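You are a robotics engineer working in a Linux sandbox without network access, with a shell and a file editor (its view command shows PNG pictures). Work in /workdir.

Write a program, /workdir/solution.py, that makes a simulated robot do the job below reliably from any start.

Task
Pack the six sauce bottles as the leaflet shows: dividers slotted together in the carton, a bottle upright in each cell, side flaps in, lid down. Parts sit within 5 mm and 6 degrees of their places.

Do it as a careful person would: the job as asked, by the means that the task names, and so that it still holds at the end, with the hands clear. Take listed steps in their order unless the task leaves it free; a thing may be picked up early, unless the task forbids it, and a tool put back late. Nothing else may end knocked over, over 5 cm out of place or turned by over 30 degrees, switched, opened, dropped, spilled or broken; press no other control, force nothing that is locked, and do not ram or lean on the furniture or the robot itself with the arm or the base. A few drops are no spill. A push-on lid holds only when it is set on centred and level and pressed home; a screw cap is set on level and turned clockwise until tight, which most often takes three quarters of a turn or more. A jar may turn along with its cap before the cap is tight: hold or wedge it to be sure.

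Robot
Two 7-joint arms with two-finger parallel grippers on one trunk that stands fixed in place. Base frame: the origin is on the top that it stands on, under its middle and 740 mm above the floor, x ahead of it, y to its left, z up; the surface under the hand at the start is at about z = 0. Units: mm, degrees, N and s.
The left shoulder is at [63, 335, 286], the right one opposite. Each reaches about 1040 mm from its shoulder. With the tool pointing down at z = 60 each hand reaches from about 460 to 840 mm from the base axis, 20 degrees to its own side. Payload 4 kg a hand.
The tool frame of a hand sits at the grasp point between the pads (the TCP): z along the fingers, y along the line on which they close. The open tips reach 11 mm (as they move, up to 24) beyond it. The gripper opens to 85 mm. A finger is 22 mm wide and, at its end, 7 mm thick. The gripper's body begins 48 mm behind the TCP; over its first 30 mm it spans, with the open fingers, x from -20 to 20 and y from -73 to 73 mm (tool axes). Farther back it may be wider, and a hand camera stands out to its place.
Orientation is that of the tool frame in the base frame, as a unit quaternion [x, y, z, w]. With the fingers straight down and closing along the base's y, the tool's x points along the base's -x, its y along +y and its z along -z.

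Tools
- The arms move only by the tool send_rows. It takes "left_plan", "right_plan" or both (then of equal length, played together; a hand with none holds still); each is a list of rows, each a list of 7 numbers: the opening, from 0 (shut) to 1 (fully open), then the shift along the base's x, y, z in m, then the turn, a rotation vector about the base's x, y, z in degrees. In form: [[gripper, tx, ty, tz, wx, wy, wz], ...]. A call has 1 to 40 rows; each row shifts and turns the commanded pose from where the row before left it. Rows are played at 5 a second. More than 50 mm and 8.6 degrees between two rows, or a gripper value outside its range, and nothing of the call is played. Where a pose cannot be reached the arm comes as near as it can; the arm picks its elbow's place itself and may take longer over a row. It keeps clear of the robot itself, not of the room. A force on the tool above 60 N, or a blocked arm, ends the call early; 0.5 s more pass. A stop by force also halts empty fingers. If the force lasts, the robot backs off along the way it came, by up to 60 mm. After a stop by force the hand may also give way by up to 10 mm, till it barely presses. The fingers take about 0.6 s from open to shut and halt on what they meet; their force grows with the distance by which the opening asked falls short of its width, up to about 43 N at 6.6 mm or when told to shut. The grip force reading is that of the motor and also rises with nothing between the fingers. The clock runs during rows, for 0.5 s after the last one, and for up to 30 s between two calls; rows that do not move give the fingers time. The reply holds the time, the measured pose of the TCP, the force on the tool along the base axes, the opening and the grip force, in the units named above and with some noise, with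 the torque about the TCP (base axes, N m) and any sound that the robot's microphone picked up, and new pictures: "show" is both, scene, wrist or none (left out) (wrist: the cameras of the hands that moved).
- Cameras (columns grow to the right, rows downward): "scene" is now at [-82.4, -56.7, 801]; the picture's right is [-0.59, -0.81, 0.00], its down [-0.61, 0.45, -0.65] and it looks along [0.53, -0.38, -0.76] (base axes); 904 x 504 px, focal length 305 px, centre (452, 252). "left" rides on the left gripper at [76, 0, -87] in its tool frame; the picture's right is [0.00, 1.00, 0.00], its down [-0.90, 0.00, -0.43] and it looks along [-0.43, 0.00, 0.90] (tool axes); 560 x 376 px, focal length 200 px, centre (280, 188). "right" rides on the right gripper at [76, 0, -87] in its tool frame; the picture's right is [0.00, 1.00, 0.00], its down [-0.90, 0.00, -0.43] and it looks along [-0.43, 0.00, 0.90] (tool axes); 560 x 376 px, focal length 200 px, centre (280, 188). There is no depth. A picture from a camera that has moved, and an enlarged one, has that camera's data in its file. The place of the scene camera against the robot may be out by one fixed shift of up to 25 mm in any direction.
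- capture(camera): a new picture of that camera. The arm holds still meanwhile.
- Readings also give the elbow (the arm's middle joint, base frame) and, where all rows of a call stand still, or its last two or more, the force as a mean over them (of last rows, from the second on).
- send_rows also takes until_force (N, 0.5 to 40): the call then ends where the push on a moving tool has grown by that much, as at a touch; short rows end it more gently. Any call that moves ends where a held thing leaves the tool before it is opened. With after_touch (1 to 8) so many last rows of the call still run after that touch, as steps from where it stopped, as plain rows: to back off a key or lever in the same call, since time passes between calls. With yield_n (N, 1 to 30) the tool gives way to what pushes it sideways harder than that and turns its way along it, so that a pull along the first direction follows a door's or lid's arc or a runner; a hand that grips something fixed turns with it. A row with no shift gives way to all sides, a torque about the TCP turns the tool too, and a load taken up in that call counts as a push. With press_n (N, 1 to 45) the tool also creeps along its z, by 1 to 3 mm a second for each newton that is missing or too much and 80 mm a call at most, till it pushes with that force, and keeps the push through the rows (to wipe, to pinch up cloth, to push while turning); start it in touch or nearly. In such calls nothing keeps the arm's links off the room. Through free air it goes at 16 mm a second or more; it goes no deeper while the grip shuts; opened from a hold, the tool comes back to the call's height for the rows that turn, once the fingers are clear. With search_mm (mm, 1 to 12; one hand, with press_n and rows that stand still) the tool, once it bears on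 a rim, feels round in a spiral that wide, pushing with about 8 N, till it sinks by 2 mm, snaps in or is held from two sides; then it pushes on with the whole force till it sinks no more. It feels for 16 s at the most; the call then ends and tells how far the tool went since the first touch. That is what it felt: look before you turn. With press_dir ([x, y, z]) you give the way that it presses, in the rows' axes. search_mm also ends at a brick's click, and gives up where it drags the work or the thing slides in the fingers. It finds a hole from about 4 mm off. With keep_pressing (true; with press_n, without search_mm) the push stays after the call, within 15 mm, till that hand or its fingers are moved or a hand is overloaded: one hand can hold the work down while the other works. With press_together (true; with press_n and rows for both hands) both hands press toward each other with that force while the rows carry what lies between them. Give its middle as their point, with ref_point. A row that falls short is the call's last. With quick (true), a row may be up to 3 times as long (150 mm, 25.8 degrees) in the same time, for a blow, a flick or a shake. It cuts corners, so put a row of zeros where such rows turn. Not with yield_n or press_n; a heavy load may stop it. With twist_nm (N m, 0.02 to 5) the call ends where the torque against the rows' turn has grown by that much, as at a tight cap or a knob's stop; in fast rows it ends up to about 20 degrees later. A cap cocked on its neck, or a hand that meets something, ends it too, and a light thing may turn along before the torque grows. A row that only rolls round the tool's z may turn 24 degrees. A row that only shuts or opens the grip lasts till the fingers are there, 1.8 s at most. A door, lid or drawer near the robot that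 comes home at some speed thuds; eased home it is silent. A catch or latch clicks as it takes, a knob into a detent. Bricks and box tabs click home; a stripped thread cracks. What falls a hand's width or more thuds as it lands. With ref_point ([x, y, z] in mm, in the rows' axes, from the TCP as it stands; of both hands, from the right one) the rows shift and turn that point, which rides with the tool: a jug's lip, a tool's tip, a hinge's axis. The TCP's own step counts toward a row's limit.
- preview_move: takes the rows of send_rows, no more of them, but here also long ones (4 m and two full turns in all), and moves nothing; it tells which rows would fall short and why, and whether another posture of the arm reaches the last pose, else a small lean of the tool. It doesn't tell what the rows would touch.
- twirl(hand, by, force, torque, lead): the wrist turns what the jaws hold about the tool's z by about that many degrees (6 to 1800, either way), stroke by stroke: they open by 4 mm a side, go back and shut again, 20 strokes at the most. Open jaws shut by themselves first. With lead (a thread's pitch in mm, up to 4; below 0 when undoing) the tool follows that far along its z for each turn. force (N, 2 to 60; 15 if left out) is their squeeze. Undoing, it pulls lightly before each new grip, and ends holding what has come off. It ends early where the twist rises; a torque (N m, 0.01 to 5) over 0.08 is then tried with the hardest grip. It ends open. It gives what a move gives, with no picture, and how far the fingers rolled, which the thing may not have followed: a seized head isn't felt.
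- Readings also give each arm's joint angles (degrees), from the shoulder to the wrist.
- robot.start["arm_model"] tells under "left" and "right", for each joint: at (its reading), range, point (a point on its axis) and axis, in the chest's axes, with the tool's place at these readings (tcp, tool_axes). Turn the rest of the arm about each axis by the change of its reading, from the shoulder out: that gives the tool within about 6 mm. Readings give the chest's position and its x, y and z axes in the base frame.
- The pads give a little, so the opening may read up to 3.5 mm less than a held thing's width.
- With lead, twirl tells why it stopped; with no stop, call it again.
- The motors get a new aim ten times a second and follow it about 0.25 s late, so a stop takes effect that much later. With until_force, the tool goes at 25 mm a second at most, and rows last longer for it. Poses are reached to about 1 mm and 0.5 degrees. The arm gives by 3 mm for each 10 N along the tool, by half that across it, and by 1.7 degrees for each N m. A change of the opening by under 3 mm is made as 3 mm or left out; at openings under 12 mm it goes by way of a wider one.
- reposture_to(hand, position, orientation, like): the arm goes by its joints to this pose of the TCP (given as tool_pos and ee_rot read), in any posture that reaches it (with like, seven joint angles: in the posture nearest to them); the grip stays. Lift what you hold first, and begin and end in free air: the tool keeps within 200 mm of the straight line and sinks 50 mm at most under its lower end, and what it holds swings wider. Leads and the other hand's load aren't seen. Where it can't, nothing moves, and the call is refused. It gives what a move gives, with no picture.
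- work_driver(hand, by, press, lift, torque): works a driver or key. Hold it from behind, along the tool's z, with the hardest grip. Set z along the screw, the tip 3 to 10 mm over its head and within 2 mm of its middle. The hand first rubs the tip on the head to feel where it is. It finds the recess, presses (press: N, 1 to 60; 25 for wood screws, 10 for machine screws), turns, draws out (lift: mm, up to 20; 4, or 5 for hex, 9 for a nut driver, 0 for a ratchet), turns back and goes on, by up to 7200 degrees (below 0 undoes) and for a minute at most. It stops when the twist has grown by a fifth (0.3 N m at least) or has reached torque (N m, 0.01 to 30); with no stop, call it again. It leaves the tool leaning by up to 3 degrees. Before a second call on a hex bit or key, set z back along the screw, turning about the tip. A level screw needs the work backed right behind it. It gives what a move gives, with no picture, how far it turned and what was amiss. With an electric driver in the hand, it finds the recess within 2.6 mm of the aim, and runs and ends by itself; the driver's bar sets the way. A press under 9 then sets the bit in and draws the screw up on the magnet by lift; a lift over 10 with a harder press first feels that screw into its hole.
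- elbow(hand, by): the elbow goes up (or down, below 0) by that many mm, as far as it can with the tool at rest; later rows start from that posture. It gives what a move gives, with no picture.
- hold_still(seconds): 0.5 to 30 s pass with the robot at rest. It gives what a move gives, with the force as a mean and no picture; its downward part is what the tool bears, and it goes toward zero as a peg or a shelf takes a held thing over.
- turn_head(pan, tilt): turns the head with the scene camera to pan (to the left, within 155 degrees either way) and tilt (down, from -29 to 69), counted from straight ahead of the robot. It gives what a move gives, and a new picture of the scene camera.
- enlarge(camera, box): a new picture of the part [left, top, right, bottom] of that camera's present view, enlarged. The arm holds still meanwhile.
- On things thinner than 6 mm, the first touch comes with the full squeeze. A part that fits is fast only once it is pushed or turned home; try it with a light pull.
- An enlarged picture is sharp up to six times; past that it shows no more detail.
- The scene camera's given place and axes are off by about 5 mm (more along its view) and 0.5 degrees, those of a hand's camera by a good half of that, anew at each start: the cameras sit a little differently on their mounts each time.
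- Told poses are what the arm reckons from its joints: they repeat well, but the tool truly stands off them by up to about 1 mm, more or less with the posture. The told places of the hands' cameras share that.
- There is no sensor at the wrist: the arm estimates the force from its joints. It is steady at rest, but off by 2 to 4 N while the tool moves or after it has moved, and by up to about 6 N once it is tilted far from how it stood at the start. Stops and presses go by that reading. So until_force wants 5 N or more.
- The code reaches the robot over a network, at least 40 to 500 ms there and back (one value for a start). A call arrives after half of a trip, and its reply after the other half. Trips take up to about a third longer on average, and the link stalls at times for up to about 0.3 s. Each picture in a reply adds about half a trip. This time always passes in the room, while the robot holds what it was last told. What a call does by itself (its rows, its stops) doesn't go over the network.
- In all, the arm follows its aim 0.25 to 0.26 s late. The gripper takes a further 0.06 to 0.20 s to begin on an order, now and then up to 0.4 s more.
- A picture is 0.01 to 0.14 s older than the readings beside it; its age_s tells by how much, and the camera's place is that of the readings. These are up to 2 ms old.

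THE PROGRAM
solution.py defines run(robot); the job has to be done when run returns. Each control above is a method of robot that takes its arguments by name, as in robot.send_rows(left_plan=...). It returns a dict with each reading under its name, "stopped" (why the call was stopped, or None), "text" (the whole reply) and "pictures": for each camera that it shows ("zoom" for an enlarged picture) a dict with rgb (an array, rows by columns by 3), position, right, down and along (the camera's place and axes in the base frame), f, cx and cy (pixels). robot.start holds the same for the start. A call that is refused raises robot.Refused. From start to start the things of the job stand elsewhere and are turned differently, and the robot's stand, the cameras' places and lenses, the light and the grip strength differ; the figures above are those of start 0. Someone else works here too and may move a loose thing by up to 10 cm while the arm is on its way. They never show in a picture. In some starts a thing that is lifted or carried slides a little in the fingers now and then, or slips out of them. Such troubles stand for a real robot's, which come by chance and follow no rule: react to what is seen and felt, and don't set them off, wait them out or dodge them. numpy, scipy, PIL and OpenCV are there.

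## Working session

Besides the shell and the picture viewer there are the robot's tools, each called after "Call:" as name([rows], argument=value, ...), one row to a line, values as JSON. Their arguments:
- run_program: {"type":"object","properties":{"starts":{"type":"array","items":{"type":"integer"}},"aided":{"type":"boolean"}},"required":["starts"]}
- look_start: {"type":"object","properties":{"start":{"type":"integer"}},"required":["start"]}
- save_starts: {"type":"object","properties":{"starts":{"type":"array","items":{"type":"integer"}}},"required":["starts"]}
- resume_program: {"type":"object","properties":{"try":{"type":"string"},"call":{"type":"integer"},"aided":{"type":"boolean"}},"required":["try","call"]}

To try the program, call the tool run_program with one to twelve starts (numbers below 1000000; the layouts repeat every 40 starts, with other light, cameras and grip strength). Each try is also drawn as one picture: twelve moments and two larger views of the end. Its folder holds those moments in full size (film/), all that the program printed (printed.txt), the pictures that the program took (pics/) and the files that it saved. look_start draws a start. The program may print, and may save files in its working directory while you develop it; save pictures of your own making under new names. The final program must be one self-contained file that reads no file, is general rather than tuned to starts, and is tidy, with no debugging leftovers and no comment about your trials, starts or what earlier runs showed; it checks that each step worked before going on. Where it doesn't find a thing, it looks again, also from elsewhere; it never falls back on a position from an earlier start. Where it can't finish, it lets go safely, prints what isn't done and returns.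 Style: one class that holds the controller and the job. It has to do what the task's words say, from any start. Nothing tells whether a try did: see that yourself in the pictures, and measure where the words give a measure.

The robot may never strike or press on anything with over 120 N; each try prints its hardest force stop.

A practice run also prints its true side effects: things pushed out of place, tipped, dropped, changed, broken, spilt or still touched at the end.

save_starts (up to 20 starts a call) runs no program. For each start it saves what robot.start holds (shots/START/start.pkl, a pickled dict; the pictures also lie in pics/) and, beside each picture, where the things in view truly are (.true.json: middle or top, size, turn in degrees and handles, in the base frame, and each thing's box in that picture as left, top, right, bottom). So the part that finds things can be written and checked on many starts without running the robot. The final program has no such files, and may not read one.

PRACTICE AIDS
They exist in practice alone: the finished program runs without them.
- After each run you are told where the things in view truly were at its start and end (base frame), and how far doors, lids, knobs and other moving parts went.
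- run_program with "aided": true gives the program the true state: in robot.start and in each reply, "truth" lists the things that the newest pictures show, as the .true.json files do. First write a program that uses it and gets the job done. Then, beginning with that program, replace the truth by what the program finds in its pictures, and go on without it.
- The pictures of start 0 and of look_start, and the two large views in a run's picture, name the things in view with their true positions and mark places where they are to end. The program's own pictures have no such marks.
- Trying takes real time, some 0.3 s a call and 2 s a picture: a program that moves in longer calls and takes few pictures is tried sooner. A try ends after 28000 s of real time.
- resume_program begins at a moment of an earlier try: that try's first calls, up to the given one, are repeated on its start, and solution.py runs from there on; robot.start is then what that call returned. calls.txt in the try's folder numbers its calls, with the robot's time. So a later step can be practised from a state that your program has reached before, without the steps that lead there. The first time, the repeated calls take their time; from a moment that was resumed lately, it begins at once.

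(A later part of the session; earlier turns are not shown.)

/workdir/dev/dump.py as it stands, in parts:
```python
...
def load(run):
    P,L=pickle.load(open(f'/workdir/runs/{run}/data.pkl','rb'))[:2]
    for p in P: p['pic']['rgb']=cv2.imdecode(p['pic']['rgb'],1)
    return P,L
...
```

```bash
cd /workdir && sed -n 800,1200p dev/p3.py
```

```text
        self.move(*load.way, speed=60)
        self.feel(load.pick, beyond=2)
        self.release(load.width + 14)
        self.move(*load.way[::-1], speed=60)

    def set_down(self):
        """Sets the held bottle down on a free spot of the table."""
        for _ in range(3):
            foot = self.plan_stand(self.load.grasp, self.load.width, self.obstacles(lowest=0)).foot
            self.travel(foot @ self.load.grasp)
            if not self.see_slip(self.look()):
                break
        self.move(self.above(foot @ self.load.grasp, 25), speed=120, rest=1)
        self.feel(foot @ self.load.grasp, beyond=6, speed=15)
        self.release(self.load.width + 14)
        if foot[2, 2] > 0.9:
            self.bottles.append(foot[:2, 3])
        else:
            self.fallen.append(foot)
        self.move(self.above(self.tool(), 70), speed=60)

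    def at_seat(self, seat, height=0, *nudge):
        """The tool's pose that holds the load this high above a seat in the carton."""
        return self.standing(self.carton) @ seat @ self.frame(z=height) @ self.frame(*nudge) @ self.load.grasp

    def hover(self, plan):
        """Brings the load over its seat, looking at the carton on the way. Gives the last view."""
        if plan.merit < -5:
            self.put_back()
            raise RuntimeError("the hand has no room to set the part in")
        self.travel(self.at_seat(plan.seat))
        self.see_carton()
        self.move(self.at_seat(plan.seat, 160), rest=2)
        return self.see_carton()

    def lower(self, seat, nudges):
        """Feels the load down to its seat. Where it catches, lifts it a little and tries it nudged aside."""
        height = self.feel(self.at_seat(seat), beyond=4)
        for nudge in nudges:
            if height > SEATED:
                self.move(self.above(self.tool(), 4), self.at_seat(seat, height + 5, *nudge), speed=25)
                height = self.feel(self.at_seat(seat, 0, *nudge), beyond=4, force=10)
        return height <= SEATED

    # ------------------------------------------------------------------ the job

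    def pick_divider(self):
        index = self.seated
        plan = self.plan_divider(index)
        if plan.merit < -8:
            raise RuntimeError("the hand has no room at the next divider")
        over = self.divider_stand(self.rest, index) @ plan.turn @ plan.grasp
        views = []
        for side in (-120, 120):
            if self.raised(over @ self.frame(y=side))[2, 3] > CRUISE + TIP:
                self.travel(over @ self.frame(y=side), opening=20)
                views.append(self.look())
        self.travel(self.frame(*plan.aside) @ over, opening=20)
        self.see_rest(views + [self.look()])
        self.move(self.frame(*plan.aside, 75) @ self.divider_stand(self.rest, index) @ plan.turn @ plan.grasp, rest=2)
        self.see_rest(views + [self.look()])
        foot = self.divider_stand(self.rest, index) @ plan.turn
        self.take(foot, self.way_down(foot @ plan.grasp, plan.aside), self.divider_boxes(np.eye(4), index), 3)

    def enter_divider(self, seat):
        """Dips the divider askew into the carton's mouth and turns it straight, so that its ends miss the rim.

        A divider that has swung in the fingers shoves the carton along as it turns; the grasp is corrected by that.
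        """
        skew = (0, 0, 0, 36 if self.seated else 30)
        self.move(self.at_seat(seat, 150, *skew), self.at_seat(seat, 135, *skew), speed=60)
        if self.feel(self.at_seat(seat, 102, *skew), self.at_seat(seat, 96)) > 4:
            return False
        before = self.standing(self.carton) @ seat
        self.see_carton()
        shoved = (np.linalg.inv(before) @ self.standing(self.carton) @ seat)[0, 3]
        self.load.grasp = self.pivoted(self.load.grasp, -np.degrees(shoved / 72))
        self.move(self.at_seat(seat, 96), speed=25)
        return True

    def pack_divider(self):
        if not self.load:
            self.pick_divider()
        nudges = [(1, 0), (-1, 0), (0, 0), (2, 1), (-2, -1), (0, 0), (1, -2), (-1, 2), (0, 0)]
        for _ in range(3):
            plan = self.plan_divider_seat(self.seated, self.load.grasp, self.obstacles())
            self.hover(plan)
            if self.enter_divider(plan.seat) and self.lower(plan.seat, nudges):
                break
        else:
            self.put_back()
            raise RuntimeError("a divider does not go down to the carton's floor")
        if not self.seated and (shift := self.roomier_shift()).any():
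            self.play(self.above(self.tool(), 2), self.frame(*shift, 2) @ self.tool(), speed=30)
            self.carton[:2] += (self.tool() - self.at_seat(plan.seat))[:2, 3]
        self.release(14)
        self.seated += 1
        self.rest[3] = 0
        self.rise()

    def rescue(self):
        """Takes up the fallen bottle that lies highest and sets it down where it can be gripped anew."""
        self.fallen.sort(key=lambda foot: foot[2, 3])
        foot = self.fallen.pop()
        views = self.circle(self.apply(foot, [0, 0, 50])[:2], (-135, -45, 45, 135))
        foot, likeness = self.bottle_under(self.apply(foot, [0, 0, CAP]), views)
        self.confirm(likeness, 1.2, "a fallen bottle")
        if foot[2, 3] > 55:
            self.jostled |= MIDDLE_CELLS
        plan = self.plan_rescue(foot)
        if plan.merit < -8:
            raise RuntimeError("the hand cannot get at a fallen bottle")
        self.travel(plan.way[0], opening=plan.width + 14)
        self.move(self.above(plan.way[0], 30), speed=120)
        self.take(plan.foot, plan.way, self.bottle_boxes(np.eye(4)), plan.width)
        self.set_down()

    def pick_bottle(self):
        for _ in range(4):
            if any(foot[2, 3] > 55 or not self.bottles for foot in self.fallen):
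                self.rescue()
        plans = []
        for spot in sorted(self.bottles, key=lambda spot: np.linalg.norm(spot - self.shoulder[:2])):
            plans.append(self.plan_bottle(spot))
            if plans[-1].merit > 1:
                break
        if not plans:
            raise RuntimeError("a bottle is nowhere to be seen")
        plan = max(plans, key=lambda plan: plan.merit)
        if plan.merit < -5:
            raise RuntimeError("the hand cannot get at a bottle")
        self.travel(self.frame(*plan.spot + plan.aside) @ plan.turn @ plan.grasp, opening=46)
        spot = self.see_cap(plan.spot, needed=self.setbacks < 2)
        self.move(self.frame(*spot + plan.aside, 50) @ plan.turn @ plan.grasp, rest=2)
        spot = self.see_cap(spot, needed=self.setbacks < 2)
        self.bottles = [other for other in self.bottles if other is not plan.spot]
        foot = self.frame(*spot) @ plan.turn
        self.take(foot, self.way_down(foot @ plan.grasp, plan.aside), self.bottle_boxes(np.eye(4)), CAP_WIDTH)

    def leave_bottle(self, plan):
        """Lets go of a bottle in its cell. Dividers that may have been knocked askew are first pushed straight."""
        if self.jostled:
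            along = 3.5 * self.standing(self.carton)[:2, 0]
            sways = [self.frame(*side * along, 2) for side in (0, -1, 1, 0) if side * plan.cell[0] <= 0]
            self.play(*np.repeat([*sways, self.frame()], 2, axis=0) @ self.tool(), speed=12, rest=1)
            self.jostled.discard(plan.cell)
        self.release(34)
        self.rise()
        self.see_cap((self.standing(self.carton) @ plan.seat)[:2, 3])
        self.filled.append(plan.cell)

    def pack_bottle(self):
        if not self.load:
            self.pick_bottle()
        for attempt in range(4):
            plan = self.plan_cell(self.load.grasp, self.obstacles())
            if not self.see_slip(self.hover(plan)):
                self.move(self.at_seat(plan.seat, 135), speed=60)
                if self.lower(plan.seat, [(4, 0), (-4, 0), (0, 4), (0, -4)] if attempt else []):
                    self.leave_bottle(plan)
                    return
                self.jostled |= MIDDLE_CELLS
        self.set_down()
        raise RuntimeError("a bottle does not go down into its cell")

    def reseat(self, cell):
        """Lifts a packed bottle a little and sets it down in the middle of its cell."""
        self.filled.remove(cell)
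        offset = self.offsets.pop(cell)
        cloud = self.obstacles()
        grasp = self.cap_grasp(
            max(CAP_TILTS, key=lambda tilt: self.plan_cell(self.cap_grasp(tilt), cloud).merit - abs(tilt) / 20))
        plan = self.plan_cell(grasp, cloud)
        self.travel(self.standing(self.carton) @ plan.seat @ grasp, opening=35)
        self.see_carton()
        foot, halfway = (self.standing(self.carton) @ self.frame(*offset * share) @ plan.seat for share in (1, 0.5))
        self.move(self.above(halfway @ grasp, 60))
        self.take(foot, self.way_down(halfway @ grasp, (0, 0)), self.bottle_boxes(np.eye(4)), CAP_WIDTH)
        if not self.lower(plan.seat, []):
            raise RuntimeError("a bottle does not go back down into its cell")
        self.leave_bottle(plan)

    def centre_bottles(self):
        while self.free_cells():
            self.pack_bottle()
        self.see_offsets()
        if self.astray():
            for cell in self.astray():
                self.reseat(cell)
            self.see_offsets()

    def fold_flap(self, side):
        """Sweeps a side flap inward with the shut fingers and holds it flat while the crease sets."""
        hinge = self.apply(self.standing(self.carton), [side * 70, 0, 0]) - self.shoulder
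        radial = np.degrees(np.arctan2(hinge[1], hinge[0])) - self.carton[2]
        cloud = self.obstacles()
        plans = []
        for lean, heading in itertools.product((0, 8, 16, 24, 32), range(0, 360, 90)):
            attitude = self.frame(rz=radial, ry=lean) @ self.frame(rz=heading - radial) @ DOWN
            corner = np.abs(attitude[2, :2]) @ (11, 7)
            path = [self.frame(side * x, -10, z + corner) @ attitude @ self.frame(z=-TIP)
                    for x, z in ((142, 175), (142, 127), (125, 127), (102, 137), (85, 137), (68, 131), (62, 114))]
            merit = self.merit(self.standing(self.carton) @ path, 0, cloud[cloud[:, 2] > 158])
            plans.append((merit - lean / 8 - heading % 180 / 90, path))
        path = max(plans, key=lambda plan: plan[0])[1]
        self.travel(self.standing(self.carton) @ path[0], opening=0)
        self.see_carton()
        path = self.standing(self.carton) @ path
        self.move(path[0])
        self.move(*path[1:-1], speed=50)
        if self.feel(path[-1], force=10) > 6:
            raise RuntimeError("a side flap does not fold flat")
        self.reading = self.robot.hold_still(seconds=8)
        self.move(self.above(self.tool(), 20), speed=20)
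        self.carton[4 + (side > 0)] = 36
        self.see_hinges(self.circle(self.carton[:2], [0]))

    def lid_poses(self, heading, swing, lean, offset):
        """The tool's poses by the lid's angle: pinching its edge, and pushing on its back with the open fingers."""
        def pinching(angle):
            return (self.lid_frame(self.carton, angle) @ self.frame(offset, 0, 104, ry=swing)
                    @ self.frame(rz=heading) @ DOWN)

        def pushing(angle):
            attitude = self.frame(rz=self.carton[2], rx=-lean * (1 - angle / 60)) @ self.frame(ry=swing)
            touch = self.apply(self.lid_frame(self.carton, angle), [offset, 1.5, 100])
            return self.frame(*touch) @ attitude @ self.frame(-11 * np.sign(swing), -20, 21, heading) @ DOWN

        return pinching, pushing

    def close_lid(self):
        """Eases the lid over the sprung-back flaps by its edge, then presses it flat while the crease sets."""
        cloud = self.obstacles()
        cloud = cloud[np.linalg.norm(cloud[:, :2] - self.carton[:2], axis=1) > 140]

        def astride(pinching):
            return self.frame(*(pinching(self.carton[3]) - pinching(90))[:3, 3]) @ pinching(90)

        def rate(choice):
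            pinching, pushing = self.lid_poses(*choice)
            path = [self.above(astride(pinching), 60), astride(pinching), pinching(90), pinching(66),
                    pushing(55), pushing(30), pushing(0)]
            return self.merit(path, 40, cloud) - np.abs(choice[1:]) @ (0.1, 0.05, 0.03)

        choices = itertools.product((0, 180), (0, -15, 15, -30, 30), (0, 20), (0, -45, 45))
        pinching, pushing = self.lid_poses(*max(choices, key=rate))
        self.travel(astride(pinching), opening=50)
        self.see_carton()
        if self.carton[3] > 55:
            self.move(astride(pinching), pinching(90), speed=50)
            self.move(opening=0, rest=5)
            thickness = self.width()
            if not 1.5 < thickness < 6:
                self.release(50)
                raise RuntimeError("the fingers missed the lid")
            angle, deadline = 90, self.reading["t"] + 300
            while angle > 66 and self.reading["t"] < deadline:
                step = int(self.width() < thickness + 1.5)  # wait while the flaps' resistance pries the fingers open
                self.play(pinching(angle - step), start=pinching(angle), rest=1 if step else 10)
                angle -= step
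            self.play(self.frame(*self.lid_frame(self.carton, angle)[:3, 1] * -5) @ pinching(angle), opening=14, rest=2)
            self.play(pushing(55), opening=40, speed=50)
        self.move(*[pushing(angle) for angle in range(55, 0, -10)], opening=40, speed=50)
        self.feel(pushing(-4), force=10, speed=5)
        self.reading = self.robot.hold_still(seconds=20)
        flat = (self.tool() - pushing(0))[2, 3] < 6
        self.move(*[pushing(angle) for angle in (10, 20, 30, 40)], speed=12)
        self.carton[3:] = 27, 3, 3
        if not flat:
            raise RuntimeError("the lid does not go flat")
        self.see_hinges(self.circle(self.carton[:2], [-45, 45]))

    def achieve(self, done, step, *arguments):
        """Repeats a step until it has worked; after each setback the hand rises and looks at everything anew."""
        for self.setbacks in range(7):
            try:
                if self.setbacks:
                    self.survey()
                if not done():
                    step(*arguments)
                if done():
                    return True
            except (RuntimeError, self.robot.Refused) as trouble:
                print(f"Setback: {trouble}")
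        return False

    def withdraw(self):
        try:
            if self.load:
                self.put_back()
            self.travel(self.station(-20))
        except (RuntimeError, self.robot.Refused) as trouble:
            print(f"The hand could not withdraw: {trouble}")

    def run(self):
        steps = [("parking the left arm", lambda: self.reading["left_tool_pos"][1] > self.left_shoulder[1] + 250,
                  self.park_left),
                 ("finding the parts", lambda: self.rest is not None, self.survey)]
        steps += [(f"divider {count}", lambda count=count: self.seated >= count, self.pack_divider)
                  for count in range(1, len(DIVIDERS) + 1)]
        steps += [(f"bottle {count}", lambda count=count: len(self.filled) >= count, self.pack_bottle)
                  for count in range(1, len(CELLS) + 1)]
        steps += [("centring the bottles", lambda: not self.astray(), self.centre_bottles),
                  ("first side flap", lambda: self.carton[4] < 70, self.fold_flap, -1),
                  ("second side flap", lambda: self.carton[5] < 70, self.fold_flap, 1),
                  ("lid", lambda: self.carton[3] < 35, self.close_lid)]
        while steps and self.achieve(*steps[0][1:]):
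            steps.pop(0)
        self.withdraw()
        if steps:
            print("Not done: " + ", ".join(step[0] for step in steps))
        else:
            print(f"Packed. The lid was pressed flat; its crease has sprung back by {self.carton[3]:.0f} degrees.")


def run(robot):
    BottlePacker(robot).run()
```

Call:
run_program(starts=[300,301,302])

```text
start 300: the program ran to its end; ended at 1176 s after 555 calls; force stops 0; side effects: none; picture: runs/029_start300/film.png
truly, at the start (base frame, mm): bottle carton middle [243.0, -345.0, 57.0], turned -88.0 degrees; long divider middle [268.0, -678.0, 50.0], turned -146.0 degrees; short divider middle [242.0, -641.0, 50.0], turned -146.0 degrees; short divider middle [217.0, -603.0, 50.0], turned -146.0 degrees; sauce bottle middle [330.0, -485.0, 52.0], turned -73.0 degrees; sauce bottle middle [249.0, -135.0, 52.0], turned 161.0 degrees; sauce bottle middle [356.0, -154.0, 52.0], turned 107.0 degrees; sauce bottle middle [286.0, -20.0, 52.0], turned 164.0 degrees; sauce bottle middle [437.0, -284.0, 52.0], turned -8.0 degrees; sauce bottle middle [112.0, -151.0, 52.0], turned -48.0 degrees; leaflet middle [23.0, -624.0, 133.0], turned 87.0 degrees; divider rest middle [242.0, -641.0, 12.0], turned 124.0 degrees; bottle carton second side flap middle [246.0, -442.0, 132.0], turned to 118.0 degrees (shut 0.0, open 170.0); bottle carton first side flap middle [240.0, -248.0, 132.0], turned to 118.0 degrees (shut 0.0, open 170.0); bottle carton lid middle [323.0, -343.0, 169.0], turned to 112.0 degrees (shut 0.0, open 170.0)
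truly, at the end (base frame, mm): bottle carton middle [241.0, -350.0, 57.0], turned -88.0 degrees; long divider middle [241.0, -349.0, 45.0], turned 92.0 degrees; short divider middle [242.0, -378.0, 45.0], turned 1.0 degrees; sauce bottle middle [213.0, -409.0, 55.0], turned 75.0 degrees; sauce bottle middle [211.0, -349.0, 55.0], turned 12.0 degrees; sauce bottle middle [273.0, -407.0, 55.0], turned -71.0 degrees; sauce bottle middle [269.0, -291.0, 55.0], turned -119.0 degrees; sauce bottle middle [270.0, -348.0, 55.0], turned -156.0 degrees; bottle carton lid middle [247.0, -349.0, 142.0], turned to 27.0 degrees (shut 0.0, open 170.0); bottle carton second side flap middle [242.0, -414.0, 113.0], turned to 2.5 degrees (shut 0.0, open 170.0)
truly, parts that move: bottle carton second side flap turns from 0 (shut) to 170 (open) degrees: 118 at the start, 0.5 to 166.1 on the way, 2.5 at the end; bottle carton first side flap turns from 0 (shut) to 170 (open) degrees: 118 at the start, 0.5 to 122.9 on the way, 2.5 at the end; bottle carton lid turns from 0 (shut) to 170 (open) degrees: 112 at the start, -0 to 125.5 on the way, 27 at the end
Setback: the carton is not where it was
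Setback: the carton is not where it was
Setback: a bottle does not go down into its cell
Setback: a part slipped out of the fingers
Packed. The lid was pressed flat; its crease has sprung back by 26 degrees.

start 301: the program ran to its end; ended at 656 s after 319 calls; force stops 0; side effects: none; picture: runs/029_start301/film.png
truly, at the start (base frame, mm): bottle carton middle [309.0, -604.0, 57.0], turned -63.0 degrees; long divider middle [306.0, -861.0, 50.0], turned 161.0 degrees; short divider middle [321.0, -818.0, 50.0], turned 161.0 degrees; short divider middle [336.0, -776.0, 50.0], turned 161.0 degrees; sauce bottle middle [172.0, -216.0, 52.0], turned -135.0 degrees; sauce bottle middle [271.0, -401.0, 52.0], turned -82.0 degrees; sauce bottle middle [406.0, -365.0, 52.0], turned -52.0 degrees; sauce bottle middle [401.0, -169.0, 52.0], turned 130.0 degrees; sauce bottle middle [182.0, -377.0, 52.0], turned -22.0 degrees; sauce bottle middle [286.0, -326.0, 52.0], turned -170.0 degrees; bottle carton first side flap middle [264.0, -517.0, 132.0], turned to 118.0 degrees (shut 0.0, open 170.0); bottle carton second side flap middle [353.0, -690.0, 132.0], turned to 118.0 degrees (shut 0.0, open 170.0); bottle carton lid middle [380.0, -567.0, 169.0], turned to 112.0 degrees (shut 0.0, open 170.0); leaflet middle [-15.0, -647.0, 133.0], turned 77.0 degrees; divider rest middle [321.0, -818.0, 12.0], turned 71.0 degrees; orange t-shirt middle [240.0, 86.0, 28.0], its own corners (two of the hem, then the upper outer ends) [[303.0, 68.0, 2.0], [274.0, 155.0, 2.0], [244.0, 182.0, 1.0], [284.0, 4.0, 1.0]], the middle of its top edge [140.0, 107.0, 2.0], 20% lying open
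truly, at the end (base frame, mm): bottle carton middle [301.0, -608.0, 57.0], turned -64.0 degrees; sauce bottle middle [304.0, -544.0, 55.0], turned 109.0 degrees; sauce bottle middle [353.0, -646.0, 55.0], turned 170.0 degrees; bottle carton lid middle [307.0, -605.0, 142.0], turned to 27.1 degrees (shut 0.0, open 170.0); bottle carton first side flap middle [273.0, -550.0, 113.0], turned to 2.5 degrees (shut 0.0, open 170.0)
truly, parts that move: bottle carton first side flap turns from 0 (shut) to 170 (open) degrees: 118 at the start, 0.5 to 118 on the way, 2.5 at the end; bottle carton second side flap turns from 0 (shut) to 170 (open) degrees: 118 at the start, 0.5 to 118 on the way, 2.5 at the end; bottle carton lid turns from 0 (shut) to 170 (open) degrees: 112 at the start, -0 to 112.2 on the way, 27.1 at the end
Packed. The lid was pressed flat; its crease has sprung back by 27 degrees.

start 302: the program ran to its end; ended at 663 s after 321 calls; force stops 0; side effects: none; picture: runs/029_start302/film.png
truly, at the start (base frame, mm): bottle carton middle [424.0, -504.0, 57.0], turned -149.0 degrees; long divider middle [343.0, -738.0, 50.0], turned 157.0 degrees; short divider middle [361.0, -697.0, 50.0], turned 157.0 degrees; short divider middle [378.0, -655.0, 50.0], turned 157.0 degrees; sauce bottle middle [380.0, -314.0, 52.0], turned 77.0 degrees; sauce bottle middle [483.0, -82.0, 52.0], turned -92.0 degrees; sauce bottle middle [493.0, -277.0, 52.0], turned -111.0 degrees; sauce bottle middle [416.0, -202.0, 52.0], turned -88.0 degrees; sauce bottle middle [260.0, -233.0, 52.0], turned -110.0 degrees; sauce bottle middle [175.0, -62.0, 52.0], turned -34.0 degrees; bottle carton lid middle [465.0, -572.0, 169.0], turned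 to 112.0 degrees (shut 0.0, open 170.0); bottle carton second side flap middle [341.0, -554.0, 132.0], turned to 118.0 degrees (shut 0.0, open 170.0); bottle carton first side flap middle [508.0, -453.0, 132.0], turned to 118.0 degrees (shut 0.0, open 170.0); divider rest middle [361.0, -697.0, 12.0], turned 67.0 degrees; leaflet middle [89.0, -683.0, 133.0], turned 73.0 degrees; orange t-shirt middle [340.0, 186.0, 28.0], its own corners (two of the hem, then the upper outer ends) [[403.0, 168.0, 2.0], [374.0, 255.0, 2.0], [344.0, 282.0, 1.0], [384.0, 104.0, 1.0]], the middle of its top edge [240.0, 207.0, 2.0], 20% lying open
truly, at the end (base frame, mm): bottle carton middle [457.0, -499.0, 57.0], turned -148.0 degrees; long divider middle [457.0, -500.0, 45.0], turned -149.0 degrees; short divider middle [481.0, -485.0, 45.0], turned 122.0 degrees; short divider middle [431.0, -515.0, 45.0], turned 122.0 degrees; sauce bottle middle [442.0, -475.0, 55.0], turned 63.0 degrees; sauce bottle middle [521.0, -495.0, 55.0], turned -75.0 degrees; sauce bottle middle [425.0, -553.0, 55.0], turned -154.0 degrees; sauce bottle middle [392.0, -508.0, 55.0], turned -42.0 degrees; sauce bottle middle [472.0, -526.0, 55.0], turned -18.0 degrees; sauce bottle middle [491.0, -446.0, 55.0], turned -92.0 degrees; bottle carton lid middle [460.0, -505.0, 142.0], turned to 27.1 degrees (shut 0.0, open 170.0); bottle carton second side flap middle [402.0, -533.0, 113.0], turned to 2.5 degrees (shut 0.0, open 170.0); bottle carton first side flap middle [512.0, -465.0, 113.0], turned to 2.5 degrees (shut 0.0, open 170.0)
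truly, parts that move: bottle carton lid turns from 0 (shut) to 170 (open) degrees: 112 at the start, -0 to 112.4 on the way, 27.1 at the end; bottle carton second side flap turns from 0 (shut) to 170 (open) degrees: 118 at the start, 0.5 to 118 on the way, 2.5 at the end; bottle carton first side flap turns from 0 (shut) to 170 (open) degrees: 118 at the start, 0.1 to 118 on the way, 2.5 at the end
Packed. The lid was pressed flat; its crease has sprung back by 26 degrees.
```

View /workdir/runs/029_start301/film.png

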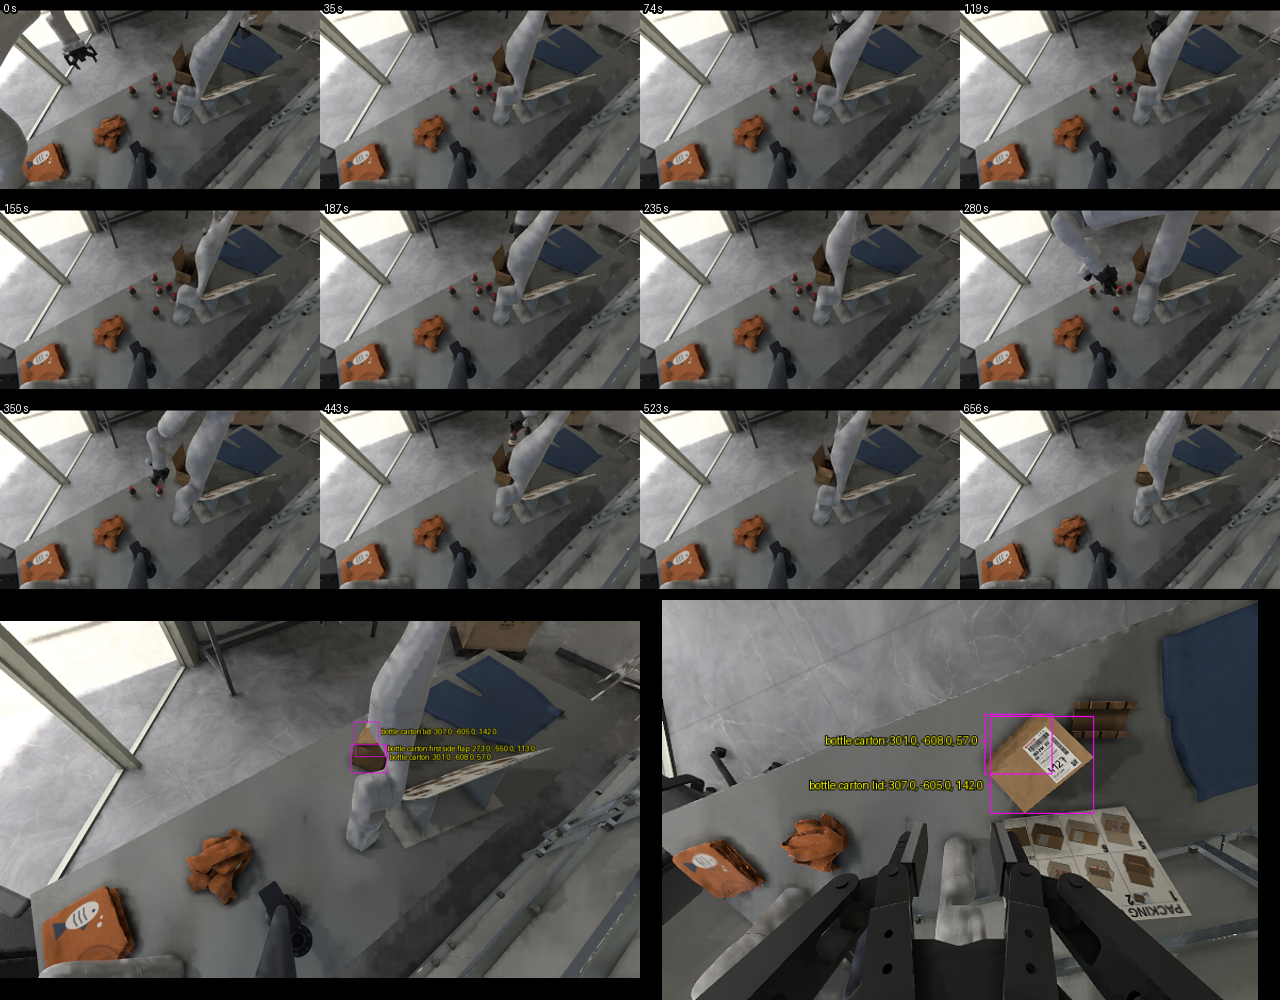

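```bash
cd /workdir && cat dev/mkres.py && cat dev/aid3.py && ls runs | tail -30 && tail -45 runs/029_start301/calls.txt | cut -c1-150
```

```text
import sys,pickle,base64
run,call=sys.argv[1],int(sys.argv[2])
P,L=pickle.load(open(f'/workdir/runs/{run}/data.pkl','rb'))
st=[p for p in P if p['call']>call][0]['state']
st.setdefault('stands',max((p['state']['bottles'] for p in P[:14]),key=len)); st['setbacks']=0
model=pickle.load(open('/workdir/shots/0/start.pkl','rb'))['arm_model']
src=open('/workdir/dev/p3.py').read()+open('/workdir/dev/aid3.py').read().replace("    a=Logged(robot)\n","    robot.start.setdefault('arm_model',%r)\n    a=Logged(robot)\n"%model)
src+="\ndef RESUME(a):\n    import base64; a.__dict__.update(pickle.loads(base64.b64decode(%r))); %s\n"%(base64.b64encode(pickle.dumps(st)),sys.argv[3] if len(sys.argv)>3 else 'a.survey()')
open('/workdir/solution.py','w').write(src); print(st['seated'],st['filled'],st['load'])


import pickle, time, traceback
np.set_printoptions(precision=1,suppress=True,linewidth=200)
class Spy:
    def __init__(s,robot,o): s.r=robot; s.o=o; s.start=robot.start; s.Refused=robot.Refused; s.n=0
    def __getattr__(s,name):
        def call(**k):
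            try: r=getattr(s.r,name)(**k)
            except s.Refused as e: s.n+=1; s.o.log.append((name,k,{})); s.o.note('!! REFUSED',name,str(e)[:150],k.get('position'),np.round(k.get('like',0))); raise
            s.n+=1; s.o.seen(name,k,r); return r
        return call
class Logged(BottlePacker):
    """Runs the unaided controller; the truth, where given, is only written to the log."""
    def __init__(s,robot):
        s.T={}; s.log=[]; s.pics=[]; s.t0=time.time(); s.lines=[]; s.states={}
        BottlePacker.__init__(s,Spy(robot,s)); s.seen('start',{},robot.start)
    def seen(s,name,k,r):
        new={}
        for t in r.get('truth',[]): new.setdefault(t['name'],[]).append(t)
        s.T.update(new)
        s.log.append((name,k,{a:b for a,b in r.items() if a not in('pictures','arm_model')}))
        if name=='capture':
            p=dict(list(r['pictures'].values())[0]); p['rgb']=cv2.imencode('.png',p['rgb'])[1]
            s.pics.append(dict(kind='/'.join(f.name for f in traceback.extract_stack()[-5:-3]),pic=p,T=dict(s.T),call=s.robot.n,state=s.state(),reading={a:b for a,b in s.reading.items() if a.startswith('right')}))
        if r.get('stopped') and 'until_force' not in k or r.get('heard') or 'out of reach' in r.get('text',''):
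            s.note('!!',name,(r.get('stopped') or '')[:70],r.get('heard'),'REACH' if 'out of reach' in r['text'] else '',r.get('right_tool_pos'),r.get('right_joint angles'))
    def state(s):
        d={k:getattr(s,k) for k in 'opening mount carton rest bottles fallen stands seated filled setbacks'.split()}
        d['load']=s.load and SimpleNamespace(**{k:v for k,v in vars(s.load).items() if k!='gripped'})
        return pickle.loads(pickle.dumps(d))
    def note(s,*a): s.lines.append(' '.join(map(str,(s.robot.n,'p%d'%(len(s.pics)-1),s.reading['t'],*a))))
    def cerr(s):
        try:
            t=s.T['bottle carton'][0]; e=s.carton-[*t['centre'][:2],t['yaw']]+[0] if 0 else s.carton-[*t['centre'][:2],t['yaw'],*[s.T['bottle carton '+k][0]['now'] for k in('lid','first side flap','second side flap')]]
            e[2]=(e[2]+90)%180-90; return e
        except KeyError: return np.zeros(6)
    def part(s):
        p=s.tool()[:3,3]-[0,0,50]; c=[t for k in('long divider','short divider','sauce bottle') for t in s.T.get(k,[])]
        return min(c,key=lambda t:np.linalg.norm(t['centre']-p)) if c else None
    def herr(s):
        t=s.part()
        if not t or not s.load: return ''
        f=s.tool()@np.linalg.inv(s.load.grasp); return 'inhand',s.apply(np.linalg.inv(f),t['centre'])-[0,0,52 if s.load.width>9 else 42],'tilt',t['tilt']
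    def search(s,*a):
        t=time.process_time(); r=super().search(*a); s.note('search',r[0],'%.2f'%r[1],'cpu %.0f'%(time.process_time()-t)); return r
    def survey(s):
        try: super().survey()
        finally: s.note('SURVEY cerr',s.cerr()[:3],'bottles',np.round(s.bottles).astype(int).tolist(),len(s.filled),'FALLEN' if s.fallen else '',[(f[:3,3].round().tolist(),f[:3,2].round(2).tolist()) for f in s.fallen])
    def confirm(s,q,*a): s.q=q; (q<a[0]+.05) and s.note('low support',a[1],'%.2f'%q); super().confirm(q,*a)
    def see_carton(s):
        old=s.carton; v=super().see_carton(); e=s.cerr()
        if np.abs(e[:3]).max()>1.6 or np.abs(e[3:]).max()>12 or np.abs(old-s.carton)[:3].max()>3: s.note('see_carton change',s.carton-old,'err',e,'%.2f'%s.q)
        return v
    def see_hinges(s,v): super().see_hinges(v); len(s.filled)==6 and s.note('hinges',s.carton,'err',s.cerr())
    def take(s,foot,way,b,w):
        s.note('TAKE',foot[:2,3],'w',w,'room %.0f'%s.room(way,w+18,s.obstacles()),'tilt %.0f'%s.tilt(np.linalg.inv(foot)@way[2])); super().take(foot,way,b,w)
    def see_slip(s,v):
        g=s.load.grasp; r=super().see_slip(v)
        if g is not s.load.grasp: s.note('SLIP seen %.0f'%(s.tilt(s.load.grasp)-s.tilt(g)),'%.0f'%(s.load.grasp-g)[2,3],*s.herr())
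        return r
    def plan_rescue(s,f):
        t=time.process_time(); p=super().plan_rescue(f); c=s.apply(f,[0,0,52])
        s.note('RESCUE',c,f[:3,2]*10,'like %.2f'%s.q,'err',min([t['centre']-c for t in s.T.get('sauce bottle',[])],key=np.linalg.norm,default=''),'merit %.1f rank %.1f'%(p.merit,p.rank),'toolz',p.way[0][:3,2]*10,'cpu %.0f'%(time.process_time()-t)); return p
    def release(s,o):
        if s.load and s.load.width>9 and o!=34: s.note('set down',s.tool()[:3,3],s.tool()[:3,2]*10,*s.herr())
        super().release(o)
    def hover(s,plan): v=super().hover(plan); s.note('hover %.1f'%plan.merit,*s.herr()); return v
    def feel(s,*a,**k):
        h=super().feel(*a,**k)
        if h>3: s.note('feel %.1f'%h,(s.tool()-a[-1])[:2,3]@a[-1][:2,:2],*s.herr())
        return h
    def see_offsets(s):
        super().see_offsets(); c=s.T.get('bottle carton'); o=[]
        for cell in CELLS:
            tr=min([np.subtract(t['centre'],c[0]['centre'])[:2]@s.standing(s.carton)[:2,:2]-cell for t in s.T['sauce bottle']],key=np.linalg.norm) if c else 0
            o.append('%.1f(%.1f)'%(np.linalg.norm(s.offsets[cell]),np.linalg.norm(tr)))
        s.note('OFFSETS',*o,s.jostled or '')
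    def put_back(s): s.note('PUT BACK'); super().put_back()
    def roomier_shift(s): t=time.process_time(); r=super().roomier_shift(); r.any() and s.note('shift',r,'cpu %.0f'%(time.process_time()-t)); return r
    def achieve(s,done,step,*a):
        def logged(*a):
            try: step(*a)
            except RuntimeError as e: s.note('TROUBLE',e); raise
        return super().achieve(done,logged,*a)
def run(robot):
    a=Logged(robot)
    if 'RESUME' in globals(): RESUME(a)
    try: a.run()
    finally: a.note('END rt %.0f cpu %.0f'%(time.time()-a.t0,time.process_time())); pickle.dump((a.pics,a.log),open('data.pkl','wb')); open('log.txt','w').write('\n'.join(a.lines)+'\n')
022_start8
023_start8
024_start26
025_start123
025_start129
025_start130
025_start136
025_start137
025_start138
025_start139
025_start140
025_start145
025_start151
025_start154
025_start158
026_start151
027_start145
028_start201
028_start202
028_start204
028_start206
028_start211
028_start212
028_start213
028_start214
028_start215
028_start218
029_start300
029_start301
029_start302
275 554.3 s send_rows
276 555.3 s send_rows
277 556.4 s send_rows
278 557.4 s send_rows
279 558.4 s send_rows
280 559.5 s send_rows
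281 560.5 s send_rows
282 561.5 s send_rows
283 562.5 s send_rows
284 563.6 s send_rows
285 566.4 s send_rows
286 569.2 s send_rows
287 572.0 s send_rows
288 574.9 s send_rows
289 577.7 s send_rows
290 580.6 s send_rows
291 583.4 s send_rows
292 586.2 s send_rows
293 587.3 s send_rows
294 590.1 s send_rows
295 591.2 s send_rows
296 592.3 s send_rows
297 593.3 s send_rows
298 594.3 s send_rows
299 595.4 s send_rows
300 596.4 s send_rows
301 597.4 s send_rows
302 598.4 s send_rows
303 599.5 s send_rows
304 600.5 s send_rows
305 601.7 s send_rows
306 603.1 s send_rows
307 606.0 s send_rows
308 609.2 s send_rows
309 629.8 s hold_still
310 636.6 s send_rows
311 638.2 s send_rows
312 641.0 s reposture_to
313 642.2 s send_rows
314 642.3 s capture
315 648.1 s reposture_to
316 649.4 s send_rows
317 649.5 s capture
318 654.7 s reposture_to
319 656.0 s send_rows
```

```bash
cd /workdir && cat > dev/lidh.py <<'E'
import sys,pickle,glob
for run in sys.argv[1:]:
    P,L=pickle.load(open(glob.glob(f'/workdir/runs/{run}/data.pkl')[0],'rb'))
    out=[];last=None
    for i,(n,k,r) in enumerate(L):
        for t in r.get('truth',[]):
            if t['name']=='bottle carton lid':
                if last is None or abs(t['now']-last)>0.6:
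                    out.append('%d@%.0f:%.1f'%(i,r['t'],t['now'])); last=t['now']
    print(run,' '.join(out))
E
python dev/lidh.py 028_start202 028_start215 025_start137 025_start140 028_start204 028_start212 028_start201 028_start211 028_start213 028_start214 025_start158 025_start130 025_start139
```

```text
028_start202 0@0:112.0 245@540:145.3 337@786:131.7 338@787:132.3 427@1035:136.4 428@1036:139.1 472@1160:132.3 516@1278:102.4 517@1280:90.5 518@1281:89.7 519@1283:88.5 520@1284:87.5 521@1285:86.5 522@1286:85.4 523@1287:84.8 526@1290:84.1 531@1298:83.3 534@1307:82.4 536@1312:81.5 538@1318:80.3 539@1319:79.5 540@1320:78.6 541@1322:77.7 542@1323:76.5 543@1324:75.1 544@1325:73.6 545@1326:72.1 546@1327:70.8 547@1328:69.4 548@1330:68.2 549@1331:67.2 550@1332:68.1 551@1334:56.8 552@1336:4.1 553@1340:-0.0 555@1368:16.3
028_start215 0@0:112.0 276@621:123.6 348@836:122.3 570@1441:112.4 720@1843:113.1 810@2083:101.2 811@2085:89.7 812@2086:88.9 813@2088:87.8 814@2089:86.8 815@2090:85.6 816@2091:84.9 819@2095:84.3 824@2100:83.6 828@2111:82.7 830@2117:81.8 832@2123:80.7 833@2126:80.0 834@2127:79.2 835@2128:78.2 836@2129:77.2 837@2130:75.8 838@2131:74.1 839@2132:72.5 840@2134:70.8 841@2135:69.5 842@2136:68.3 843@2137:67.3 844@2139:68.7 845@2140:63.0 846@2143:4.5 847@2147:-0.0 849@2175:16.2
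025_start137 0@0:112.0 257@608:119.3 258@610:124.1 279@652:126.3 309@728:101.5 310@731:89.8 311@732:89.0 312@733:88.1 313@734:87.0 314@736:85.9 315@737:85.1 318@740:84.3 323@750:83.6 327@762:82.9 330@771:82.2 331@773:81.6 333@777:80.6 335@781:79.2 336@782:78.2 337@784:77.3 338@785:76.0 339@786:74.5 340@788:73.2 341@789:72.1 342@790:70.8 343@791:69.9 344@792:68.6 345@794:67.4 346@795:69.1 347@797:65.2 348@800:4.5 349@802:-0.0 351@830:27.8
025_start140 0@0:112.0 231@520:125.5 232@522:128.5 283@634:102.6 284@636:90.8 285@638:89.8 286@639:88.9 287@640:87.8 288@641:86.8 289@642:85.5 291@644:84.7 296@650:84.1 300@662:83.3 303@669:82.4 305@675:81.5 307@679:80.4 308@680:79.6 309@682:78.9 310@685:77.1 311@686:75.9 312@687:74.7 313@688:73.4 314@689:72.0 315@690:70.6 316@692:69.7 317@693:68.3 318@694:67.4 319@695:68.8 320@697:62.2 321@700:3.5 322@702:-0.0 324@729:27.9
028_start204 0@0:112.0 649@1557:101.9 650@1559:90.4 651@1560:89.5 652@1561:88.5 653@1562:87.5 654@1563:86.5 655@1564:85.5 656@1565:84.7 659@1568:84.0 664@1575:83.2 666@1581:82.6 668@1587:81.7 670@1592:80.6 671@1595:79.9 672@1596:79.2 673@1597:78.3 674@1598:77.4 675@1600:76.1 676@1600:75.0 677@1602:73.7 678@1603:72.2 679@1604:70.9 680@1605:69.7 681@1606:68.6 682@1607:67.6 683@1608:68.3 684@1610:63.1 685@1612:4.5 686@1616:-0.0 688@1644:26.3
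028_start212 0@0:112.0 189@413:113.5 332@710:116.0 503@1103:102.3 504@1105:90.6 505@1106:89.6 506@1107:88.6 507@1108:87.6 508@1109:86.4 509@1110:85.5 510@1111:84.7 513@1114:84.0 518@1120:83.2 520@1126:82.6 522@1132:81.9 524@1135:81.0 525@1138:80.2 526@1139:79.6 528@1143:77.3 529@1144:76.3 530@1145:75.1 531@1146:73.8 532@1147:72.3 533@1148:71.0 534@1148:70.2 535@1150:68.8 536@1150:67.7 537@1152:69.3 538@1153:58.2 539@1156:4.2 540@1159:-0.0 542@1186:26.4
028_start201 0@0:112.0 402@1010:101.9 403@1013:90.0 404@1014:89.2 405@1015:87.9 406@1017:87.1 407@1018:86.0 408@1019:85.1 410@1022:84.4 414@1027:83.8 419@1038:82.9 421@1045:82.3 424@1054:81.5 426@1058:80.4 427@1059:79.5 428@1062:78.8 429@1064:77.8 430@1065:76.8 431@1066:75.5 432@1068:74.4 433@1069:73.0 434@1070:71.6 435@1071:70.5 436@1073:69.3 437@1074:68.4 438@1075:69.3 439@1077:57.7 440@1080:3.9 441@1084:-0.0 443@1112:27.0
028_start211 0@0:112.0 349@755:101.7 350@758:90.1 351@759:88.9 352@760:88.0 353@761:87.1 354@762:86.0 355@763:85.1 358@766:84.3 363@771:83.6 366@778:82.9 368@783:82.2 370@789:81.2 372@793:79.8 373@794:79.1 374@795:78.2 375@796:77.0 376@797:75.5 377@798:73.6 378@799:72.0 379@800:70.6 380@801:68.5 381@802:67.6 382@803:69.4 383@805:57.7 384@808:4.1 385@811:-0.0 387@839:27.1
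028_start213 0@0:112.0 451@1050:102.2 452@1052:90.3 453@1053:89.2 454@1054:88.2 455@1055:87.2 456@1056:86.2 457@1057:85.2 458@1058:84.6 462@1063:83.9 466@1067:83.3 470@1073:82.4 471@1076:81.8 472@1079:81.1 473@1082:80.1 474@1085:78.5 475@1088:76.1 476@1089:74.4 477@1090:73.1 478@1091:72.0 479@1092:70.6 480@1093:69.5 481@1094:68.3 482@1096:67.3 483@1097:69.2 484@1098:62.7 485@1101:4.6 486@1105:-0.0 488@1132:27.1
028_start214 0@0:112.0 451@1008:101.7 452@1010:90.1 453@1011:89.4 454@1012:88.3 455@1014:87.3 456@1014:86.5 457@1016:85.3 459@1018:84.4 464@1023:83.8 468@1034:83.0 471@1043:82.3 474@1051:81.6 476@1055:80.6 477@1056:79.8 479@1060:78.5 480@1061:77.4 481@1062:76.5 482@1063:75.3 483@1064:74.0 484@1065:72.7 485@1066:71.4 486@1067:70.2 487@1068:69.0 488@1069:68.0 489@1070:69.2 490@1072:64.4 491@1075:3.9 492@1078:-0.0 494@1106:27.1
025_start158 0@0:112.0 495@996:114.2 525@1068:101.7 526@1070:89.8 527@1071:88.9 528@1072:87.9 529@1073:86.8 530@1074:86.1 531@1075:85.0 534@1078:84.3 540@1090:83.6 544@1101:82.7 547@1107:81.9 549@1111:81.0 551@1115:79.8 552@1118:78.9 553@1119:78.0 554@1120:76.9 555@1121:75.7 556@1122:74.3 557@1123:73.0 558@1124:71.8 559@1125:70.5 560@1126:69.4 561@1127:68.3 562@1128:67.2 563@1129:68.9 564@1130:63.3 565@1133:4.5 566@1135:-0.0 568@1162:27.1
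025_start130 0@0:112.0 222@496:116.0 243@532:116.8 273@607:102.4 274@609:90.6 275@610:89.5 276@611:88.6 277@612:87.3 278@613:86.6 279@614:85.3 281@617:84.5 287@625:83.7 290@634:83.1 293@643:82.3 296@650:81.1 298@654:79.8 299@655:79.0 300@656:77.9 301@658:76.9 302@659:75.6 303@660:73.9 304@661:72.4 305@662:71.1 306@663:69.6 307@664:68.4 308@666:67.5 309@667:69.2 310@668:65.4 311@671:4.9 312@674:-0.0 314@701:27.2
025_start139 0@0:112.0 119@342:114.9 275@652:101.7 276@654:90.0 277@655:89.1 278@656:88.0 279@657:87.1 280@658:86.0 281@659:85.1 283@662:84.4 286@665:83.8 291@672:83.0 293@677:82.1 295@683:80.9 297@687:79.1 298@688:78.2 299@689:77.0 300@690:75.4 301@691:73.7 302@692:72.0 303@693:70.3 304@694:69.0 305@695:68.0 306@696:66.9 307@698:68.4 308@699:56.9 309@702:4.5 310@704:-0.0 312@732:27.1
```

```bash
cd /workdir && tail -32 runs/028_start215/log.txt | cut -c1-170; echo; tail -22 runs/028_start202/log.txt | cut -c1-170; ls runs/028_start215
```

```text
617 p165 1553.6 !! send_rows stopped in row 4 (right hand): the held thing left the tool; the comma None  [423.8, -301.5, 146.6] [-0.7, 25.0, 0.0, 108.3, -7.1, 55.0, -30.
617 p165 1555.3 TROUBLE a part slipped out of the fingers
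636 p171 1585.4 search [ 445.8 -319.    53.7  113.6  118.2  119.6] 0.85 cpu 9
645 p174 1624.5 hinges [ 444.9 -318.7   54.   113.5  118.2  119.1] err [-0.1  0.3 -0.   0.6  0.2  1. ]
645 p174 1624.5 SURVEY cerr [-0.1  0.3 -0. ] bottles [] 6  []
655 p178 1662.0 hinges [ 444.8 -318.8   54.   113.4  117.8  119.1] err [-0.2  0.2 -0.   0.5 -0.2  1. ]
655 p178 1662.0 OFFSETS 0.7(0.5) 2.5(0.7) 2.7(2.5) 4.6(3.7) 1.4(1.9) 1.1(1.8) {(0, 29), (0, -29)}
659 p179 1680.3 TAKE [ 420.2 -299.4] w 26.4 room 6 tilt 0
663 p179 1685.8 !! send_rows stopped in row 4 (right hand): the held thing left the tool; the comma None  [421.2, -300.7, 146.9] [5.8, 19.8, 1.8, 115.9, -0.8, 44.3, -39.7
663 p179 1687.4 TROUBLE a part slipped out of the fingers
682 p185 1718.0 search [ 446.  -318.9   53.7  113.8  117.9  119.4] 0.87 cpu 9
691 p188 1757.3 hinges [ 444.9 -318.8   54.   113.5  117.9  119.7] err [-0.1  0.2  0.   0.5 -0.1  1.6]
691 p188 1757.3 SURVEY cerr [-0.1  0.2  0. ] bottles [] 6  []
701 p192 1795.0 hinges [ 444.8 -318.8   54.   113.6  117.9  119.7] err [-0.2  0.2  0.   0.6 -0.1  1.6]
701 p192 1795.0 OFFSETS 0.7(0.5) 1.0(0.6) 3.0(2.7) 4.6(3.6) 1.8(2.0) 1.8(1.8) {(0, 29), (0, -29)}
705 p193 1812.9 TAKE [ 419.2 -300.2] w 26.4 room 6 tilt 0
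718 p195 1840.0 TAKE [ 438.7 -381.9] w 26.4 room 1 tilt 0
720 p195 1843.1 feel 23.8 [0.3 0.3]
721 p195 1844.3 TROUBLE the fingers met something above a part
740 p201 1872.5 search [ 446.1 -318.7   53.7  113.8  118.1  119.3] 0.88 cpu 9
749 p204 1911.7 hinges [ 444.9 -318.7   54.   113.5  118.1  118.7] err [-0.1  0.3  0.   0.4  0.1  0.6]
749 p204 1911.7 SURVEY cerr [-0.1  0.3  0. ] bottles [] 6  []
759 p208 1949.2 hinges [ 444.9 -318.8   54.1  113.4  117.8  119.2] err [-0.1  0.2  0.1  0.3 -0.2  1.1]
759 p208 1949.2 OFFSETS 1.0(0.5) 1.0(0.6) 1.6(1.1) 4.6(3.6) 1.4(2.0) 1.1(1.8) {(0, -29)}
763 p209 1964.4 TAKE [ 466.7 -335.3] w 26.4 room 5 tilt 0
782 p214 2007.8 hinges [ 445.  -318.7   54.   113.6  117.8  119.1] err [ 0.   0.3  0.   0.5 -0.2  1. ]
782 p214 2007.8 OFFSETS 0.5(0.5) 1.0(0.6) 2.5(1.1) 4.3(3.6) 1.6(2.0) 1.8(1.1) 
794 p216 2042.0 hinges [ 444.9 -318.6   54.   113.7   34.3  118.7] err [-0.1  0.4  0.   0.5 -2.2  0.6]
806 p218 2072.6 hinges [ 444.4 -318.2   54.1  113.4   33.4   33.2] err [-0.6  0.8  0.1  0.2 -3.1 -3.1]
847 p219 2147.0 feel 8.1 [0.2 0.7]
856 p221 2191.7 hinges [ 449.4 -322.    54.7   15.8    3.     3. ] err [-0.6  1.   0.7 -0.4  1.3  1.3]
858 p221 2199.3 END rt 2734 cpu 296

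424 p114 1030.0 see_carton change [-1.  -0.  -0.4 -0.4  0.   3. ] err [-1.9 -0.6 -0.9 -0.4 -1.2  3.5] 0.89
425 p114 1031.9 TAKE [ 286.2 -464.4] w 26.4 room 3 tilt -28
427 p114 1034.8 feel 21.2 [ 1. -0.]
428 p114 1035.9 TROUBLE the fingers met something above a part
447 p120 1064.5 search [ 305.2 -531.6   77.5  139.2  117.2  118.2] 0.83 cpu 9
456 p123 1103.1 hinges [ 305.1 -531.5   77.5  139.3  117.1  117.5] err [-0.9 -0.5 -0.5  0.2 -0.9  0.4]
456 p123 1103.1 SURVEY cerr [-0.9 -0.5 -0.5] bottles [] 6  []
466 p127 1140.4 hinges [ 305.  -531.6   77.5  139.5  117.2  117.6] err [-1.  -0.6 -0.5  0.4 -0.8  0.5]
466 p127 1140.4 OFFSETS 2.1(2.0) 4.9(6.1) 1.0(1.7) 2.0(1.9) 3.2(2.5) 1.0(1.3) 
469 p128 1154.3 see_carton change [-0.8  0.  -0.2 -0.2 -0.   2.2] err [-1.8 -0.6 -0.8  0.1 -0.8  2.6] 0.88
470 p128 1156.3 TAKE [ 286.1 -464.4] w 26.4 room 3 tilt -28
488 p133 1194.2 hinges [ 304.9 -531.2   77.6  132.6  116.8  116.5] err [-1.1 -0.2 -0.4 -0.1 -1.2  0.6]
488 p133 1194.2 OFFSETS 2.1(0.9) 0.5(1.2) 1.0(1.8) 2.1(1.9) 3.2(2.6) 1.0(1.3) 
494 p134 1214.0 !! send_rows  thud  [300.9, -593.1, 137.9] [-46.6, 20.2, 1.7, 117.6, -1.1, 42.1, -53.4]
500 p135 1233.0 hinges [ 305.1 -531.6   77.6  133.3   31.8  116.4] err [-0.9 -0.6 -0.4  0.6 -4.3  0.4]
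506 p136 1246.6 !! send_rows  thud  [328.5, -473.6, 138.3] [-36.4, 15.2, -9.7, 126.2, 4.2, 38.8, -79.0]
512 p137 1266.6 hinges [ 304.7 -531.8   77.6  133.2   26.7   32.7] err [-1.3 -0.8 -0.4  0.5 -9.4 -3.5]
515 p138 1272.9 see_carton change [-0.9  0.4 -0.1 -1.6  7.7  2.1] err [-2.2 -0.4 -0.5 -1.1 -1.7 -1.3] 0.94
553 p138 1336.5 !! send_rows stopped in row 14 (right hand): the force on the tool changed by as mu thud  [363.9, -545.1, 139.6] [-40.1, 22.0, -6.2, 114.4, 3.5, 43.8, -70
553 p138 1340.0 feel 8.6 [0.3 0.2]
562 p140 1380.0 hinges [ 307.5 -532.7   77.6   14.9    3.     3. ] err [-1.5 -0.7 -0.4 -1.4  1.3  1.3]
564 p140 1387.5 END rt 1880 cpu 164
calls.txt
data.pkl
film
film.png
log.txt
pics
printed.txt
solution.py
```

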